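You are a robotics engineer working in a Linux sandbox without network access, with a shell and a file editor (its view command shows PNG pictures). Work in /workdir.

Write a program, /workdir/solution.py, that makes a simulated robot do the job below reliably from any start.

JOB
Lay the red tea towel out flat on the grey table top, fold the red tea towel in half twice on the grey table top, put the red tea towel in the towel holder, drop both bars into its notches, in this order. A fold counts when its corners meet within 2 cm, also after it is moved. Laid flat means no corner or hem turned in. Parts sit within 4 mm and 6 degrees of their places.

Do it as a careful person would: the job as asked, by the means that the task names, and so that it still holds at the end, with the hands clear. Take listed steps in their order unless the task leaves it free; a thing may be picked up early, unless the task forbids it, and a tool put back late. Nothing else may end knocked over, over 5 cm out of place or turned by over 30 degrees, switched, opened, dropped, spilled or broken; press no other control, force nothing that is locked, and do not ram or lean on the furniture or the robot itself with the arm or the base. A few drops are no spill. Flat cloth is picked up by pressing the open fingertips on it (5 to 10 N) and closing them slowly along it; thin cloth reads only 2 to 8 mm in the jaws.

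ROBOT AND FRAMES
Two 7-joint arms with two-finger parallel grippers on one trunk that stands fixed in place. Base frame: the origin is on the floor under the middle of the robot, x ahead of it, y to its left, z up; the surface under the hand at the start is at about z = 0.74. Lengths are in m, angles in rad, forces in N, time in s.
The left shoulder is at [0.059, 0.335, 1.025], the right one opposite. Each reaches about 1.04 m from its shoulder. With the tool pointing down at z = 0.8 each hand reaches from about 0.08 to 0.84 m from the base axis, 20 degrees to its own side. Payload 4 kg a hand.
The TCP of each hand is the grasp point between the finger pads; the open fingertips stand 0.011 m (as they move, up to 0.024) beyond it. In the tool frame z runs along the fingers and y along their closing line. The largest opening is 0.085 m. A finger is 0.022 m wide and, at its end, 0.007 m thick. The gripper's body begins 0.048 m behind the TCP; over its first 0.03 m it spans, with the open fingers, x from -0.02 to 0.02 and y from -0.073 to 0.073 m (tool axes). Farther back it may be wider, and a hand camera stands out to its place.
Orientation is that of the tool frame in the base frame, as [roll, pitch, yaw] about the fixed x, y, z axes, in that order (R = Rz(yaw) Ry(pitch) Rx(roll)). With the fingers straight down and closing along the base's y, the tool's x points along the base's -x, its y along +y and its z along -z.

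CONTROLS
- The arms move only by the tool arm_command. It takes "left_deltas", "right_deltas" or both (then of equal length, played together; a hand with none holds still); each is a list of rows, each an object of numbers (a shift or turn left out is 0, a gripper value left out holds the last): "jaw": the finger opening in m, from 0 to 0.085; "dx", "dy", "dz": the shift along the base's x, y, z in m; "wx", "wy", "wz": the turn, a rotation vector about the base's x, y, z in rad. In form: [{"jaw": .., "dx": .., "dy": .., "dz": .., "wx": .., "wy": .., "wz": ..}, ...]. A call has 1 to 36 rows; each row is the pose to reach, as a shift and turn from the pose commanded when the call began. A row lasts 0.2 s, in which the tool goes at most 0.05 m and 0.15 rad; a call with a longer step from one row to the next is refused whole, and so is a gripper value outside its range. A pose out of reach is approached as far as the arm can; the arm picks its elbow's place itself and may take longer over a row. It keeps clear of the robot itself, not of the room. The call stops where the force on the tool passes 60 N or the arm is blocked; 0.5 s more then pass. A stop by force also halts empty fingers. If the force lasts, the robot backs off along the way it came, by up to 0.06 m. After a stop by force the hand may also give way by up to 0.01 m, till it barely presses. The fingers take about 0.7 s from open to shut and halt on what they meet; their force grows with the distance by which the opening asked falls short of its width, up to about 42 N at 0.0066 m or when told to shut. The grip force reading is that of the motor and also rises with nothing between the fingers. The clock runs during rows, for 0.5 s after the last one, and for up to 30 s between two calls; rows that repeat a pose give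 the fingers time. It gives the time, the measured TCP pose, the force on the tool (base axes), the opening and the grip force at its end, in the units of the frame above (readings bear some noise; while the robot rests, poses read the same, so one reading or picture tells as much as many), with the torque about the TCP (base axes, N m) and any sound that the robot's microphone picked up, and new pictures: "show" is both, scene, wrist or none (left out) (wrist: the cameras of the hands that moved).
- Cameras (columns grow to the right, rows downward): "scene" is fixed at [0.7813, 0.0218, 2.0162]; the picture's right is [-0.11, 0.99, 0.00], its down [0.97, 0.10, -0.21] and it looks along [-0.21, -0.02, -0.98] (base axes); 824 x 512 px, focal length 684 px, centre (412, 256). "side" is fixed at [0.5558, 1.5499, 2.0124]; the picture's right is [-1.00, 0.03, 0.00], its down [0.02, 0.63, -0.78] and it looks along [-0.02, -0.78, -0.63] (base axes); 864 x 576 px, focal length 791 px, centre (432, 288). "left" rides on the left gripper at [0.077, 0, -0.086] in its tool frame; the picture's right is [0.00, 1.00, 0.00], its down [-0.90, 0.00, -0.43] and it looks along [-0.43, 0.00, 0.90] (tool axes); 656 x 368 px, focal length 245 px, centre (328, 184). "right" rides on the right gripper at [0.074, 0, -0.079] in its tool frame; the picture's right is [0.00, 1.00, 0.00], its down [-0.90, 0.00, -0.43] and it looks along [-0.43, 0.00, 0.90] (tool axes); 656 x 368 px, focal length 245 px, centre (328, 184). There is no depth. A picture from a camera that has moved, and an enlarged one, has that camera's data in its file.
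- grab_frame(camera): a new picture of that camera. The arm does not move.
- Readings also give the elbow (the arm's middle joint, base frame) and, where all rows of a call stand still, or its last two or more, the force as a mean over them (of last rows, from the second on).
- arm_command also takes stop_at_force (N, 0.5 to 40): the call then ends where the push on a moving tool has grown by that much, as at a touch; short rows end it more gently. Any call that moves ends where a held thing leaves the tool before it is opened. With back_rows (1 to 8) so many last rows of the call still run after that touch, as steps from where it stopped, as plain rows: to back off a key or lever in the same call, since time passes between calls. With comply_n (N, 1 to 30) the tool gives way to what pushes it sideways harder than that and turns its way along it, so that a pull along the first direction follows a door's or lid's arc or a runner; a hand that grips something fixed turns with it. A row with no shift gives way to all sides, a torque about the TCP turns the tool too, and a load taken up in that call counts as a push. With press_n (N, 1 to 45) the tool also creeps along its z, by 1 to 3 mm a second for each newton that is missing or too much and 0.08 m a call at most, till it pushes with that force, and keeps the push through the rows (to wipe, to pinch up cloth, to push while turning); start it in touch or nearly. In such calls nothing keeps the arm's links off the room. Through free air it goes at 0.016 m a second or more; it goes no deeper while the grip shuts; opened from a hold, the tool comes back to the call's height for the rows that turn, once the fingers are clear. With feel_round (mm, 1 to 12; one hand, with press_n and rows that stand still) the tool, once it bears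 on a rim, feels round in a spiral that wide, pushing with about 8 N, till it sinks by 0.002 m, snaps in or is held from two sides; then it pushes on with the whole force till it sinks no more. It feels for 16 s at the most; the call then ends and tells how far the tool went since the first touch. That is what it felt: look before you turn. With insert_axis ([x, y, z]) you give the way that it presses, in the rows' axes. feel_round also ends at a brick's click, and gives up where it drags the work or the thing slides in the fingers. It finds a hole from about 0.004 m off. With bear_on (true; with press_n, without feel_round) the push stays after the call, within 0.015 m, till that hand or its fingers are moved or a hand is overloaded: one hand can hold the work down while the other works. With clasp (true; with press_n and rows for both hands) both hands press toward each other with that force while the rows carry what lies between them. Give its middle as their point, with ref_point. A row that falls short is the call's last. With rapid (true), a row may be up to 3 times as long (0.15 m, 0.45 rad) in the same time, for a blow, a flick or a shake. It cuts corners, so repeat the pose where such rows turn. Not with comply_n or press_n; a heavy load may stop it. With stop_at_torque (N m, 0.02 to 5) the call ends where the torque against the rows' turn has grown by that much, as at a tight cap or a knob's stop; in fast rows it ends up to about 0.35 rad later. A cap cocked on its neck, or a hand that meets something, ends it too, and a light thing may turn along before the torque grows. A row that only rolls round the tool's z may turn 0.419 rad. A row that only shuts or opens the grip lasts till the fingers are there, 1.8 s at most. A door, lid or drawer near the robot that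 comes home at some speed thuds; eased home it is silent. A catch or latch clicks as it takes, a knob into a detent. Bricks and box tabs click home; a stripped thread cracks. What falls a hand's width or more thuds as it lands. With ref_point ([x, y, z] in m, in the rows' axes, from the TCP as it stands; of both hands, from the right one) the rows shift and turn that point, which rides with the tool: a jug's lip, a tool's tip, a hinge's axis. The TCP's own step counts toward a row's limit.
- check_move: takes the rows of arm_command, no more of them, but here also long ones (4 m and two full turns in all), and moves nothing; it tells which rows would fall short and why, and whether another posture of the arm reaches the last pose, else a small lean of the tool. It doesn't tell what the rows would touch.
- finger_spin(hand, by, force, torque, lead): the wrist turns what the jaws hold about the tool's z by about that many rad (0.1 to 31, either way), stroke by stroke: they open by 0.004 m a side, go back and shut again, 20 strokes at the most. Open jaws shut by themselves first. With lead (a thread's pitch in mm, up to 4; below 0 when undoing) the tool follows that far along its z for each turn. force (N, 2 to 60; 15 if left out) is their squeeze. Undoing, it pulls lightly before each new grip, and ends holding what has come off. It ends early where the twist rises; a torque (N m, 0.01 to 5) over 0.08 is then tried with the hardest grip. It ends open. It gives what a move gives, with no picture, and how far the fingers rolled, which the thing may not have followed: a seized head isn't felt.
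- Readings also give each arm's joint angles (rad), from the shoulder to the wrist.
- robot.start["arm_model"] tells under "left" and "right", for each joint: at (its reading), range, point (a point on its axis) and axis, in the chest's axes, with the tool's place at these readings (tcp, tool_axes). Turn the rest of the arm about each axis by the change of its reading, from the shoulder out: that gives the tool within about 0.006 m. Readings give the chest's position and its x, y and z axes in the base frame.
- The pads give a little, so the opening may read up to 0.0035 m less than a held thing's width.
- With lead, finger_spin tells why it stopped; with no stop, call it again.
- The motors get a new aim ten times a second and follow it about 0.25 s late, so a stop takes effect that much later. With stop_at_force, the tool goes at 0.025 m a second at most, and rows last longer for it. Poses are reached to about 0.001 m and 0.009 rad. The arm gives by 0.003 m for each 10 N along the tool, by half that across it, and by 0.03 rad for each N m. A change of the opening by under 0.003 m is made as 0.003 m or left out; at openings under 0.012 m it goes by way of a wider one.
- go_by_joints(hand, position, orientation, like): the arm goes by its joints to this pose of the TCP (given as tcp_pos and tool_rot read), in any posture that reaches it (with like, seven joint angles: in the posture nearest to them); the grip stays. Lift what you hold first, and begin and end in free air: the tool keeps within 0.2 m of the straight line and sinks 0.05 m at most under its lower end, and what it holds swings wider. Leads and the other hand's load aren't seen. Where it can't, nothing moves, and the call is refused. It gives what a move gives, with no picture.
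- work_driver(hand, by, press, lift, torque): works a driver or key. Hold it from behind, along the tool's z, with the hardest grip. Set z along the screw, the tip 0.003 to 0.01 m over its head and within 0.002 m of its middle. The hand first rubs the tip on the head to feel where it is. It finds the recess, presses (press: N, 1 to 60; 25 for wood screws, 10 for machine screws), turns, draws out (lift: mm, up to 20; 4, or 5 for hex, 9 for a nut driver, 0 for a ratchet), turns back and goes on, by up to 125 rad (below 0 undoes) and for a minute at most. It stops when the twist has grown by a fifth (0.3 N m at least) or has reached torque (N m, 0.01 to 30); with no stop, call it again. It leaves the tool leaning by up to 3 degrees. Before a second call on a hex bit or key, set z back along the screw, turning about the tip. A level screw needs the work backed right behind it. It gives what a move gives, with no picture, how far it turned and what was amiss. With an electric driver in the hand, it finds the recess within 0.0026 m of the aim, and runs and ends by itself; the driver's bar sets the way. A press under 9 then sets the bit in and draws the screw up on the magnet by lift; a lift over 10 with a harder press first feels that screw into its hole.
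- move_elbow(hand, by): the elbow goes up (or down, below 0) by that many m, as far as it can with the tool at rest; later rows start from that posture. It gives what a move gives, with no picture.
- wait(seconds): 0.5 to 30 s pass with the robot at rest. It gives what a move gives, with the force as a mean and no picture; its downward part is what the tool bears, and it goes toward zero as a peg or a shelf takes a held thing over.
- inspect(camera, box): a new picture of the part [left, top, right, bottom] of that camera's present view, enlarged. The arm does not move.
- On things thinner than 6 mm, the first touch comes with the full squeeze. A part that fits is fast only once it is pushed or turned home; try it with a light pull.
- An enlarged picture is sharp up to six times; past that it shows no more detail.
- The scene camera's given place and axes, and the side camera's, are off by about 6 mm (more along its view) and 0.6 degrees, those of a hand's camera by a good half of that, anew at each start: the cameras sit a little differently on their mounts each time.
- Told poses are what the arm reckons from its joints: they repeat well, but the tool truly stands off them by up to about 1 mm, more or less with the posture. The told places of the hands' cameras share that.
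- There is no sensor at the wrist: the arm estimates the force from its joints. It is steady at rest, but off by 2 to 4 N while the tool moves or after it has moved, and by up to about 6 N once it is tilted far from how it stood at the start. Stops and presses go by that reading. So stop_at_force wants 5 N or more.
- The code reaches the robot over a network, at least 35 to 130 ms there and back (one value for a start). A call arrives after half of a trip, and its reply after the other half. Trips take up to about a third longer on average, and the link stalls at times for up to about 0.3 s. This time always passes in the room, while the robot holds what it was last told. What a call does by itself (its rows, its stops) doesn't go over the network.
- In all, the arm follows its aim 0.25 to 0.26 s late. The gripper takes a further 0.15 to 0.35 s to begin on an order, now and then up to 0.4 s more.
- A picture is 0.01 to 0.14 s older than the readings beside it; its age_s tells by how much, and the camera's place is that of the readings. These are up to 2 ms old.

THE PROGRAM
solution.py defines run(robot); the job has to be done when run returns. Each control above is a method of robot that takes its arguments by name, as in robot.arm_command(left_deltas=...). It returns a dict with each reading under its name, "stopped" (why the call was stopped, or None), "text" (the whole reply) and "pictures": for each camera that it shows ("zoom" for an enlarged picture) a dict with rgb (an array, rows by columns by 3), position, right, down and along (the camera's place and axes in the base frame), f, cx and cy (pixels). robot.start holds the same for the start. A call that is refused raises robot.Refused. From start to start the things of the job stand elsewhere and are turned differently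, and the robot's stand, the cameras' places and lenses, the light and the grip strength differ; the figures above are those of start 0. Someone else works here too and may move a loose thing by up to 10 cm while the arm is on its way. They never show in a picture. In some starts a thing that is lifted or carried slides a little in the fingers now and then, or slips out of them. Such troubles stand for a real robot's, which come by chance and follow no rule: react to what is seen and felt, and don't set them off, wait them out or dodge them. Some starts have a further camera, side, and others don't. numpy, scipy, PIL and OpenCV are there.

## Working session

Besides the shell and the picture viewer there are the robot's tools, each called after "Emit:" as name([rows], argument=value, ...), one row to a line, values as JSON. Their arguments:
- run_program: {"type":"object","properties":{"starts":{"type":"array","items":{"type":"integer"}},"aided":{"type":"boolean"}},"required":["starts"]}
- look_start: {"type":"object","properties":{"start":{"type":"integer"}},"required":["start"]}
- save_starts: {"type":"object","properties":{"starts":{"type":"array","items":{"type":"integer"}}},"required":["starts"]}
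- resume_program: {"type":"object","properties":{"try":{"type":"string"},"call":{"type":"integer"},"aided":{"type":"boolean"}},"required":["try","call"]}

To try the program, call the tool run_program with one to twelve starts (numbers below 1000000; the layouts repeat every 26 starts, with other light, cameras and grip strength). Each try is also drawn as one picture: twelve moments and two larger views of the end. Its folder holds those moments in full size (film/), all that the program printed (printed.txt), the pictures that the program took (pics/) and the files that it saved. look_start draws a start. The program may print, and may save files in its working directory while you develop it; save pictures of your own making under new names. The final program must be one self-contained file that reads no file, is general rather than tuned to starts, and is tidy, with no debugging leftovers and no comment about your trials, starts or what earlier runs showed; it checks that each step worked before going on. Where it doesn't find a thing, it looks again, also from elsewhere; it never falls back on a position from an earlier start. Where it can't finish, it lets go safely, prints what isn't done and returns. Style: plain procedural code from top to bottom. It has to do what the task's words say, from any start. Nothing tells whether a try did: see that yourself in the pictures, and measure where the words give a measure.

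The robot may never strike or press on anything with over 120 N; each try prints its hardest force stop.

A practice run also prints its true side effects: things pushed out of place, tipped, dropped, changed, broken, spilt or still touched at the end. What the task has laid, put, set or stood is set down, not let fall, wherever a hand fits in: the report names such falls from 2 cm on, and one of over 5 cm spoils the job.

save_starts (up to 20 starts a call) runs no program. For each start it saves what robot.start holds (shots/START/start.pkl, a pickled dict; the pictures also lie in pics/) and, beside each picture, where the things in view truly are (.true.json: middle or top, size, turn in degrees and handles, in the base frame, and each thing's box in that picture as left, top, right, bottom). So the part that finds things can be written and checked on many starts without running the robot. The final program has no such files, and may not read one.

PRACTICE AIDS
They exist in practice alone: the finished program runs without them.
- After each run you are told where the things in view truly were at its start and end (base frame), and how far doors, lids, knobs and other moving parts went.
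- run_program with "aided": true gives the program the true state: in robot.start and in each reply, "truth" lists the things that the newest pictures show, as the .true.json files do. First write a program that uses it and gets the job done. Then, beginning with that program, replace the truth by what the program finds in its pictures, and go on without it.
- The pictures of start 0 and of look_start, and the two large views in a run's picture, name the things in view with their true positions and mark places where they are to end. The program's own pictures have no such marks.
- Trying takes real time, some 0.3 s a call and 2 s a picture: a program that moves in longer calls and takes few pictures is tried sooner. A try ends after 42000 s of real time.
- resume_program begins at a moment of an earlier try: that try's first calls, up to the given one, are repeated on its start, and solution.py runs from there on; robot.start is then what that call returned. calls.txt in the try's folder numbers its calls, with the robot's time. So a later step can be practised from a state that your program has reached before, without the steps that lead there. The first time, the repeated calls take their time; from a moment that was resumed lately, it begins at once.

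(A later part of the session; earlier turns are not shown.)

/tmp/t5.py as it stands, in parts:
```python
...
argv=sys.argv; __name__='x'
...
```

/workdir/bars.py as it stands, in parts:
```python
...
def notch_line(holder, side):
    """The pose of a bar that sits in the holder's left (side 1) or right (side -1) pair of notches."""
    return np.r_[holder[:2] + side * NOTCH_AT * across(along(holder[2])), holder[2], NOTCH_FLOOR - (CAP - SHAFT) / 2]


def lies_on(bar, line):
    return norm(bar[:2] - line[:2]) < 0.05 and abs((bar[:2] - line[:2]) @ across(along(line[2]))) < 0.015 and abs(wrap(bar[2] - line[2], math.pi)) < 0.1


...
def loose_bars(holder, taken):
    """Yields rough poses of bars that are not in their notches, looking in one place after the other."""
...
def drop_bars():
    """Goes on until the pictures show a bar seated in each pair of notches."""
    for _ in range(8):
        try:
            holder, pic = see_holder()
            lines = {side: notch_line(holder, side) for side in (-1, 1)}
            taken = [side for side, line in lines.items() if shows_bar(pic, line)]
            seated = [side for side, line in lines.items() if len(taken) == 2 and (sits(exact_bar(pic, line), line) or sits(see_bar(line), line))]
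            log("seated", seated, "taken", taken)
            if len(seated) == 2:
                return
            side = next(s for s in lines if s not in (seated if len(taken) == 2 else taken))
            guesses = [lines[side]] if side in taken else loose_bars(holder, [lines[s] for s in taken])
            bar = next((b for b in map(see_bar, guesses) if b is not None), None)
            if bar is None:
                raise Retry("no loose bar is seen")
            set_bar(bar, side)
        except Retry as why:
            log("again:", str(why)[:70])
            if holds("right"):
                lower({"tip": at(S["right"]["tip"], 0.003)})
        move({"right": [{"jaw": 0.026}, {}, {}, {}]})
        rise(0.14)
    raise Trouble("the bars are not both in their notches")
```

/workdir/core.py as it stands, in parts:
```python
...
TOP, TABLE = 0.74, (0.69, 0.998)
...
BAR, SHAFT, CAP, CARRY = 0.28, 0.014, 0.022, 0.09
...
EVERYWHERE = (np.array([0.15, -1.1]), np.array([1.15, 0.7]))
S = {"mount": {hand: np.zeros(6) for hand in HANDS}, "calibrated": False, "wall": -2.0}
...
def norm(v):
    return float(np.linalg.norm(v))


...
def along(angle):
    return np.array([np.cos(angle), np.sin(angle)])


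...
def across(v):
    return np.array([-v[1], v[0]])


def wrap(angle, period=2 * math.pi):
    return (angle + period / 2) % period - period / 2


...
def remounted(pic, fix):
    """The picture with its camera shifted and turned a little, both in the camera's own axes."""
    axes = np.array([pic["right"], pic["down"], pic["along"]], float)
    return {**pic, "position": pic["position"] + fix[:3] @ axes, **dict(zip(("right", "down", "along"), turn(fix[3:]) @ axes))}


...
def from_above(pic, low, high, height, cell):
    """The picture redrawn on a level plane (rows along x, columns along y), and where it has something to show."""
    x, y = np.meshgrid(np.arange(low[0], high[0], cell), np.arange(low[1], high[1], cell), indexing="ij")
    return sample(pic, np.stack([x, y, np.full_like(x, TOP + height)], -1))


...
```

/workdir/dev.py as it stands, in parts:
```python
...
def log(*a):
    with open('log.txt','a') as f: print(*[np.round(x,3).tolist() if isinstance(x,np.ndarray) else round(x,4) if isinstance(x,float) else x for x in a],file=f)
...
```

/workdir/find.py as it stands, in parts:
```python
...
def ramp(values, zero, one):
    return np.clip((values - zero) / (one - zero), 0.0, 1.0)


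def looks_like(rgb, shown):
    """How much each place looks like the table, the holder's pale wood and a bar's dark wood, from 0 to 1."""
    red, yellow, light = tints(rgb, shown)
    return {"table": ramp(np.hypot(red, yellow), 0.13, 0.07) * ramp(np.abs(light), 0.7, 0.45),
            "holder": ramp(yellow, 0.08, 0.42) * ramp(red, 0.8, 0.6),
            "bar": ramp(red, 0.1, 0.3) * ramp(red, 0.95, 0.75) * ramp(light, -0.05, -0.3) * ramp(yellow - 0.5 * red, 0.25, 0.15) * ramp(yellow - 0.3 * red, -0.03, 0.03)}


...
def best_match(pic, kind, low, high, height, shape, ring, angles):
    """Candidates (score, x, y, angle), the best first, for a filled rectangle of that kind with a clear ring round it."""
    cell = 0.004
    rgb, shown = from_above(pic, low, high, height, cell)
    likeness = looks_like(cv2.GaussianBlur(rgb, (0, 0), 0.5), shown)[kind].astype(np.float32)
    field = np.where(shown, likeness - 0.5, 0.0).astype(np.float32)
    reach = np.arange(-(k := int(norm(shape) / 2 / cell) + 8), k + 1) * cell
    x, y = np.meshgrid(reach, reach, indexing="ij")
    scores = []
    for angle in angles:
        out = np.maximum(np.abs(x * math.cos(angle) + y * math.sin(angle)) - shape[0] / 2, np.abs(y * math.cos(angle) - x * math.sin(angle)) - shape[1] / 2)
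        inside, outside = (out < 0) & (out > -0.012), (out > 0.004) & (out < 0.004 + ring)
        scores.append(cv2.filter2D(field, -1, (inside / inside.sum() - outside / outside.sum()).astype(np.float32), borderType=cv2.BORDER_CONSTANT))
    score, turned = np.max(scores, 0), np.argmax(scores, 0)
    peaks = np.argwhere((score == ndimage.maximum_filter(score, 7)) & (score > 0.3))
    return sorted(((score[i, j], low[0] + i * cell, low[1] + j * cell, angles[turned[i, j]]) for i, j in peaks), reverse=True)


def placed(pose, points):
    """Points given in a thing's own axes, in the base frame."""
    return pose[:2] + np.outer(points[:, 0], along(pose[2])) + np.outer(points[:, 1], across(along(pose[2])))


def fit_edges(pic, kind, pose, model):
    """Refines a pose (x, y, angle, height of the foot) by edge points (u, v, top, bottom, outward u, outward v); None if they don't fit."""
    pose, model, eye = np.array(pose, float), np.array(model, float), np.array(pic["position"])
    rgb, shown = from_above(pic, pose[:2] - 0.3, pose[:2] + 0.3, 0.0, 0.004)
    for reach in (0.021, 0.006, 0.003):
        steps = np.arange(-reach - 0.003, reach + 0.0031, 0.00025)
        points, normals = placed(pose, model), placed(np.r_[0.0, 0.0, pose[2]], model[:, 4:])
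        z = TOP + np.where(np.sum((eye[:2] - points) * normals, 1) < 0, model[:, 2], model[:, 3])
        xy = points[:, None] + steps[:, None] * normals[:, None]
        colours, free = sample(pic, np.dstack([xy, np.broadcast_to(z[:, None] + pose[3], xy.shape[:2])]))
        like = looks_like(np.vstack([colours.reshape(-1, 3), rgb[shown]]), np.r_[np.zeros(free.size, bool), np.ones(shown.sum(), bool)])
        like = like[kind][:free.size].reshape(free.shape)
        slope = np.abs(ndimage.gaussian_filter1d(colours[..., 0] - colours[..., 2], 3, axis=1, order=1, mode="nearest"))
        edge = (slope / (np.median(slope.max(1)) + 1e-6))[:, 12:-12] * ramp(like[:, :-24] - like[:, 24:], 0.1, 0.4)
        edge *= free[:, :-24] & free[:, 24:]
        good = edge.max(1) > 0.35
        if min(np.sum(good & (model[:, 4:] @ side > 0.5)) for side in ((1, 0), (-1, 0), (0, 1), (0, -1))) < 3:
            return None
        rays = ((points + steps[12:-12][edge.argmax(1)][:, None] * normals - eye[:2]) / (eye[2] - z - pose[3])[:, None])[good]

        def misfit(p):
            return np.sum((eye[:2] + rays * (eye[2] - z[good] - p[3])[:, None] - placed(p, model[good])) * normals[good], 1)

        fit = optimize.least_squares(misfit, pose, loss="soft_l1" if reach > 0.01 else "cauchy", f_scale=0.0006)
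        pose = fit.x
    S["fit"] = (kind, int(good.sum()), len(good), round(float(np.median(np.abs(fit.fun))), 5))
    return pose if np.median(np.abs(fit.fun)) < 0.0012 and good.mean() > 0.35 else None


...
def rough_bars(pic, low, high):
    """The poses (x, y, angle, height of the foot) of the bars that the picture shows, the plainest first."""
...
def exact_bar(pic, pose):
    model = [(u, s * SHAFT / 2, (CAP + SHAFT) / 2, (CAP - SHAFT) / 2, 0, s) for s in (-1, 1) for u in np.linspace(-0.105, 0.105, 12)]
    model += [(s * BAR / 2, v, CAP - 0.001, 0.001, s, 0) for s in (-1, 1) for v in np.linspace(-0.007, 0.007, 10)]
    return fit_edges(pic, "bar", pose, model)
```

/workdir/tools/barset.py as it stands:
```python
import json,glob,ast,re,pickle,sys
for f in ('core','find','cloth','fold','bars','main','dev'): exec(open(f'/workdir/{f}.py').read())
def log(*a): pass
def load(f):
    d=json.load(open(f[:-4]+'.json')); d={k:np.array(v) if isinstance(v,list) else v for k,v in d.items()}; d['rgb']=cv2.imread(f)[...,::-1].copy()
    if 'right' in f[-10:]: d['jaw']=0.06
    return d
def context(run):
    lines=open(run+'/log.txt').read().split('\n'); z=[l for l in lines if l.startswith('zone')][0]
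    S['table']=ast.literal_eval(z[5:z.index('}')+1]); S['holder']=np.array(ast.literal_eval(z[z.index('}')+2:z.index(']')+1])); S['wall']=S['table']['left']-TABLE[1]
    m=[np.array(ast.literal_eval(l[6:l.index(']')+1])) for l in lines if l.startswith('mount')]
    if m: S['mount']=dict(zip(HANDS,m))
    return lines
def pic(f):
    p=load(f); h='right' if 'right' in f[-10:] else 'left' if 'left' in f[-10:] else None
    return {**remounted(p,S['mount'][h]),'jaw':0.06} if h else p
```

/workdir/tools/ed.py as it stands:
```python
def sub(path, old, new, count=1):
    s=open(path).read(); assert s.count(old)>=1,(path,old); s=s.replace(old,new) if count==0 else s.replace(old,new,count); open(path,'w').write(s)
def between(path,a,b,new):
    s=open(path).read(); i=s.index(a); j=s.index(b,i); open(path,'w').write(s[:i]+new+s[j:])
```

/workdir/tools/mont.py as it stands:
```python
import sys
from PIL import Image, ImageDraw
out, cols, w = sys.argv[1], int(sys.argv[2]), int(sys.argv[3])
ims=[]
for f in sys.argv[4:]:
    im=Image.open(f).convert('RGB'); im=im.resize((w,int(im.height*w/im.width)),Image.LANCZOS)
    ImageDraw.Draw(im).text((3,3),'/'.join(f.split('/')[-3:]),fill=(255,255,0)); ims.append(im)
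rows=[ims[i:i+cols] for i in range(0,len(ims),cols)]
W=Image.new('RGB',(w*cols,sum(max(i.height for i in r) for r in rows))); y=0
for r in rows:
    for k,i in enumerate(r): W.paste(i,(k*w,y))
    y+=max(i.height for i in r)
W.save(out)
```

```bash
cd /workdir && cat > /tmp/e.py <<'EOF'
exec(open('tools/ed.py').read())
sub('find.py','''"bar": ramp(red, 0.1, 0.3) *''','''"bar": ramp(red, 0.07, 0.19) *''')
sub('find.py','''    cell = 0.004
    rgb, shown = from_above(pic, low, high, height, cell)
''','''    cell = 0.004
    if "table" in S:
        low, high = np.maximum(low, [S["table"]["near"] - 0.03, S["wall"] - 0.01]), np.minimum(high, [S["table"]["far"] + 0.01, S["table"]["left"] + 0.02])
    rgb, shown = from_above(pic, low, high, height, cell)
''')
EOF
python3 /tmp/e.py; cat > /tmp/t.py <<'EOF'
exec(open('/workdir/tools/barset.py').read())
s=int(sys.argv[1]); run=f'runs/077_start{s}'; lines=context(run)
H=S['holder']; k=[i for i,l in enumerate(lines) if l.startswith('IN')][0]
hl=[l for l in lines[k:] if l.startswith('holder')][0]; H=np.array(ast.literal_eval(hl[hl.index('] [')+2:hl.index('] (')+1])); H[3]=0
b=[l for l in lines[k:] if l.startswith('bar [')][0]; bars=[np.r_[t[0][:2],math.radians(t[1]+90),0] for t in ast.literal_eval(b[b.index('[(['):])]
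seat=[notch_line(H,x) for x in (-1,1)]
fs=sorted(glob.glob(run+'/pics/*.png')); z=[i for i,f in enumerate(fs) if 'zoom' in f][2]
out=[]
for f in fs[z:z+44]:
    p=pic(f)
    if 'zoom' in f:
        p=remounted(p,S['mount']['right'])
        if abs(p['position'][2]-TOP-.44)<.03:
            low=H[:2]-.2; r=[]
            for line in seat:
                low, cell = line[:2] - 0.2, 0.002
                like = looks_like(*from_above(p, low, low + 0.4, line[3] + (CAP + SHAFT) / 2, cell))["bar"]
                r.append(round(float(ndimage.map_coordinates(like, ((placed(line, np.outer(np.linspace(-0.13, 0.13, 53), [1.0, 0.0])) - low) / cell).T, order=1).mean()),2))
            out.append(f'H{r}')
        else:
            e=[exact_bar(p,b) for b in bars+seat if norm(b[:2]-p['position'][:2])<.09]; out.append('X'+str([None if x is None else S['fit'][1] for x in e]))
        continue
    if 'scene' in f: found=rough_bars(p,*EVERYWHERE)
    else:
        c=p['position'][:2]; found=rough_bars(p,c-.35,c+.35)
    def name(x):
        d=[(abs((x[:2]-b[:2])@across(along(b[2])))+abs(wrap(x[2]-b[2],math.pi))*.1,n,abs((x[:2]-b[:2])@along(b[2]))) for b,n in zip(bars+seat,'ABrl')]; d=min(d)
        return (d[1] if d[0]<.04 else '?')+(f'~{d[2]*1000:.0f}' if d[2]>.015 else '')
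    out.append(('S' if 'scene' in f else f"{p['position'][2]-TOP:.2f}"[2:])+':'+','.join(map(name,found)))
print(s,*out)
EOF
for s in 0 7 11 13 14 16 18; do python3 /tmp/t.py $s > /tmp/o$s.txt 2>&1 & done; wait; cat /tmp/o{0,7,11,13,14,16,18}.txt; nproc
```

```text
0 H[0.06, 0.07] 41:B,A 25:A,B X[40, 40] 45:?~110,?~65 H[0.09, 0.07] 45:r,B H[1.0, 0.07] 41:B 25:B X[None, 44] 45:r,?~110 H[1.0, 0.07] 45:r,l H[1.0, 0.93]
7 H[0.06, 0.07] 40:A,B 24:A,B 40:B,B~86 24:B,A X[44] 44:?~109,?~65 H[0.06, 0.06] 44:r,B~70 H[0.98, 0.07] 40:A 24:A 40:r,B~69 S:A,r 24:A 40:B~65,r 29:A 24:A 40:r 44:r,B~77 H[0.98, 0.09] 40:A 24:A 40:r,B~65 S:A~25,r 24:A 24:A 40:B~64,r~55 29:A 24:A 40:r 44:r,B~65 H[0.99, 0.07] 40:A 24:A 40:r,B~69 S:A~49,r 24:A 24:A 40:A~18,r 30:A 24:A 40:r 44:r,B~65
11 H[0.11, 0.08] 40:A,B 25:A X[44, None] 45:?~31,l~69 H[0.12, 0.08] 44:r,B H[1.0, 0.09] 40:B 40:r,B~25 24:B S:B~19,r~20 29:B 24:B 40:B~40 24:B 25:B 40:?~104 44:r,B H[1.0, 0.08] 41:B 24:B 40:r,B~25 25:B S:B~19,r~20 29:B 24:B 40:B~47 24:B 24:B 40:?~104,r 44:r,B H[1.0, 0.08] 40:B 40:r,B~22 25:B S:B~19,r~20 29:B 24:B 41:B~49 24:B 24:B 40:?~100 44:r,B
13 H[0.08, 0.12] 40:A,B 24:A,B X[44] 44:B,?~41 H[0.12, 0.13] 44:r,B H[1.0, 0.13] 40:B 24:B X[44] 44:r,?~111 H[1.0, 0.09] 44:r,l H[1.0, 0.94]
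14 H[0.07, 0.07] 40:A,B 24:A 24:A,B 24:A,B 24:A,B X[44] 40:B,A~60 24:A,B 24:A,B 24:A,B S:B,A~54 24:A 24:A 24:A,B 24:A,B X[41] 24:A,B X[40] 40:A~54,B~50 28:A,B 24:A 28:A,B 24:A,B 24:A,B X[44] 44:?~142,?~62 H[0.09, 0.1] 44:r,A~35 H[1.0, 0.1] 40:A 24:A 24:A 40:r,?~56 S:A~18,r 24:A 24:A 40:A~53,r~55 28:A 24:A 28:r,A 30:r,?~40 X[43] 44:?,?~78
16 H[0.06, 0.07] 40:A,B 24:A,B X[44, None] 44:?~117,?~23 H[0.08, 0.09] 44:r,B H[1.0, 0.08] 40:B 24:B X[None, 44] 44:r,?~118 H[1.0, 0.09] 44:r,l H[1.0, 1.0]
18 H[0.07, 0.08] 41:A,B 25:A,B~15 X[44, None] 45:?~20,?~47 H[0.08, 0.08] 45:r,B H[1.0, 0.08] 41:B,?~17 25:B X[44] 45:r,?~20 H[1.0, 0.09] 45:r,l H[1.0, 1.0]
2
```

```bash
cd /workdir && cat > /tmp/e.py <<'EOF'
exec(open('tools/ed.py').read())
sub('bars.py','''            guesses = [lines[side]] if side in taken else loose_bars(holder, [lines[s] for s in taken])
            bar = next((b for b in map(see_bar, guesses) if b is not None), None)
''','''            others = [lines[s] for s in taken if s != side]
            guesses = [lines[side]] if side in taken else loose_bars(holder, others)
            bar = next((b for b in map(see_bar, guesses) if b is not None and not any(lies_on(b, line) for line in others)), None)
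''')
sub('bars.py','''        except Retry as why:
            log("again:", str(why)[:70])
            if holds''','''        except (Retry, Trouble) as why:
            log("again:", str(why)[:70])
            if holds''')
EOF
python3 /tmp/e.py; sed 's/ F=\[[^]]*\]//g; s/ real=[0-9]*//' runs/077_start3/log.txt | cut -c1-200 | sed -n 2,34p; ls runs/077_start3/*.jpg | head -8; python3 tools/mont.py /tmp/m.png 3 600 $(ls runs/077_start3/v0[1-6]*.jpg)
```

```text
edges [0.328, 0.073] [0.33, 0.078]
zone {'near': 0.33, 'front': 0.37, 'far': 1.02, 'left': 0.078, 'right': -0.556, 'middle': -0.239} [0.622, -0.724, 0.0, 0.0] [-0.556, -0.608]
[survey] t=15.6 l:[0.49, -0.073, 1.101] y90 w=0.0852 r:[0.5, -0.395, 1.103] y270 w=0.0852
       [[0.62, -0.239, 0.751], [0.535, -0.325, 0.745], [0.6, -0.336, 0.793], [0.773, -0.271, 0.741]] 0.16 0.818 
spread 0.1758
hems []
   elbow left 0.284 -0.1847 -0.176 2.5 None
[shut] t=32.6 l:[0.39, 0.1, 0.99] y180 w=0.0852 r:[0.554, -0.28, 0.747] y38 w=0.0053
       [[0.613, -0.243, 0.747], [0.535, -0.331, 0.744], [0.597, -0.344, 0.798], [0.773, -0.271, 0.741]] 0.16 0.814 
[hang] t=41.5 l:[0.39, 0.241, 0.99] y180 w=0.0852 r:[0.451, -0.089, 1.34] y270 w=0.0036
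       [[0.448, -0.041, 1.048], [0.505, -0.094, 1.297], [0.481, -0.087, 1.007], [0.508, -0.099, 0.899]] 0.11 1.363 
[over] t=44.5 l:[0.39, 0.241, 0.99] y180 w=0.0852 r:[0.259, -0.09, 1.14] y270 w=0.0036
       [[0.27, -0.047, 0.848], [0.314, -0.096, 1.098], [0.288, -0.095, 0.807], [0.32, -0.107, 0.701]] 0.1 1.164 
[strip] t=51.5 l:[0.45, -0.142, 0.941] y270 w=0.0604 r:[0.761, -0.238, 1.04] y270 w=0.0036
       [[0.773, -0.185, 0.748], [0.815, -0.241, 0.997], [0.672, -0.239, 0.742], [0.563, -0.245, 0.741]] 0.22 1.063 
again: no free end
[survey] t=67.8 l:[0.489, -0.073, 1.101] y90 w=0.0852 r:[0.5, -0.395, 1.103] y270 w=0.0852
       [[0.497, -0.201, 0.741], [0.69, -0.237, 0.741], [0.577, -0.262, 0.742], [0.545, -0.243, 0.741]] 0.19 0.806 
spread 0.1825
hems []
again: the towel is not where it was
[survey] t=78.8 l:[0.49, -0.073, 1.101] y90 w=0.0852 r:[0.5, -0.395, 1.103] y270 w=0.0852
       [[0.497, -0.201, 0.741], [0.69, -0.237, 0.741], [0.577, -0.262, 0.742], [0.545, -0.243, 0.741]] 0.19 0.806 
spread 0.1829
hems []
again: the towel is not where it was
[survey] t=89.5 l:[0.49, -0.072, 1.102] y90 w=0.0852 r:[0.5, -0.395, 1.103] y270 w=0.0852
       [[0.497, -0.201, 0.741], [0.69, -0.237, 0.741], [0.577, -0.262, 0.742], [0.545, -0.243, 0.741]] 0.19 0.806 
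spread 0.183
hems []
again: the towel is not where it was
[survey] t=100.3 l:[0.49, -0.073, 1.101] y90 w=0.0852 r:[0.5, -0.394, 1.104] y270 w=0.0848
       [[0.497, -0.201, 0.741], [0.69, -0.237, 0.741], [0.577, -0.262, 0.742], [0.545, -0.243, 0.741]] 0.19 0.806 
runs/077_start3/v01_survey.jpg
runs/077_start3/v02_closer.jpg
runs/077_start3/v03_strip.jpg
runs/077_start3/v04_survey.jpg
runs/077_start3/v05_closer.jpg
runs/077_start3/v06_survey.jpg
runs/077_start3/v07_closer.jpg
runs/077_start3/v08_survey.jpg
```

View /tmp/m.png

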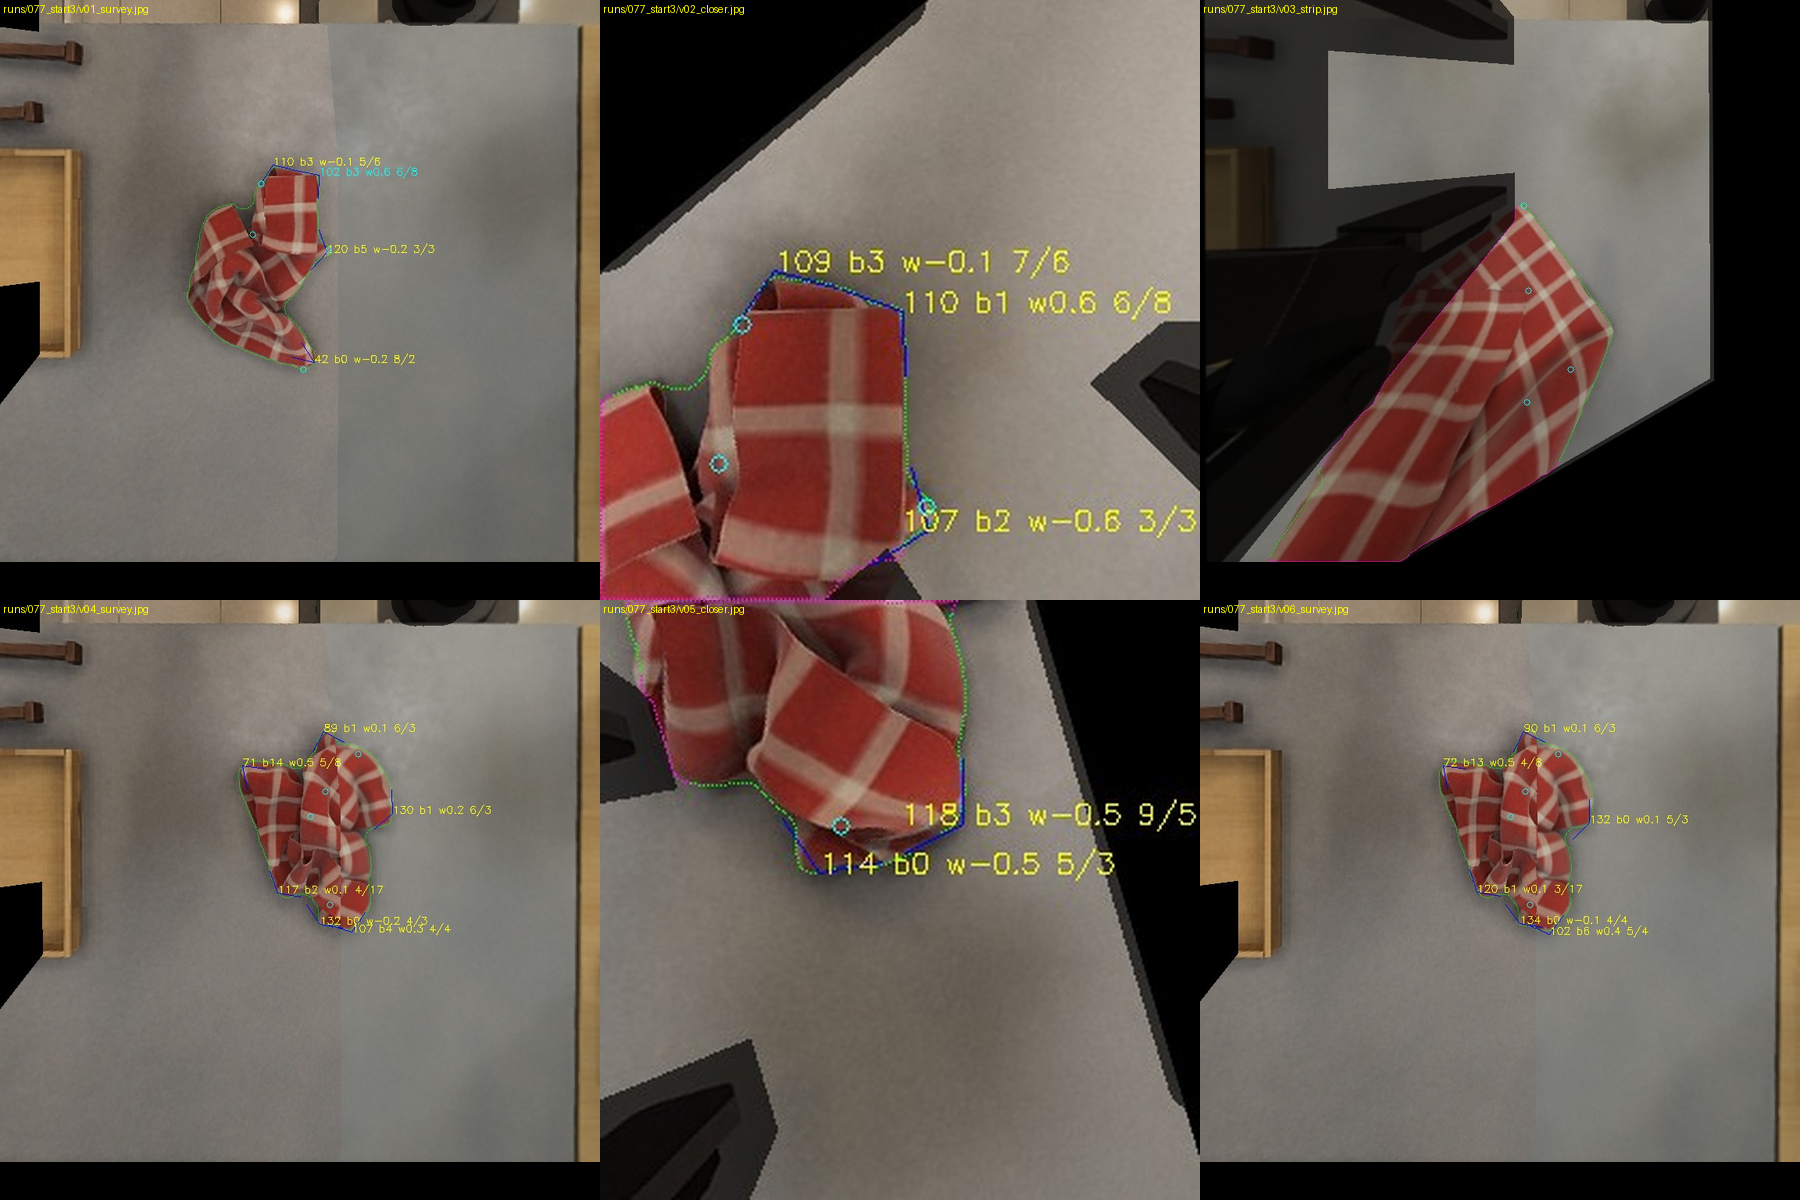

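```bash
cd /workdir; ls; wc -l *.py
```

```text
bars.py
cloth.py
core.py
dev.py
exp.py
find.py
fold.py
keep077
main.py
pics
queue.txt
runs
shots
solution.py
start0
tools
   175 bars.py
   432 cloth.py
   538 core.py
   121 dev.py
     0 exp.py
   120 find.py
   222 fold.py
   117 main.py
  1734 solution.py
  3459 total
```

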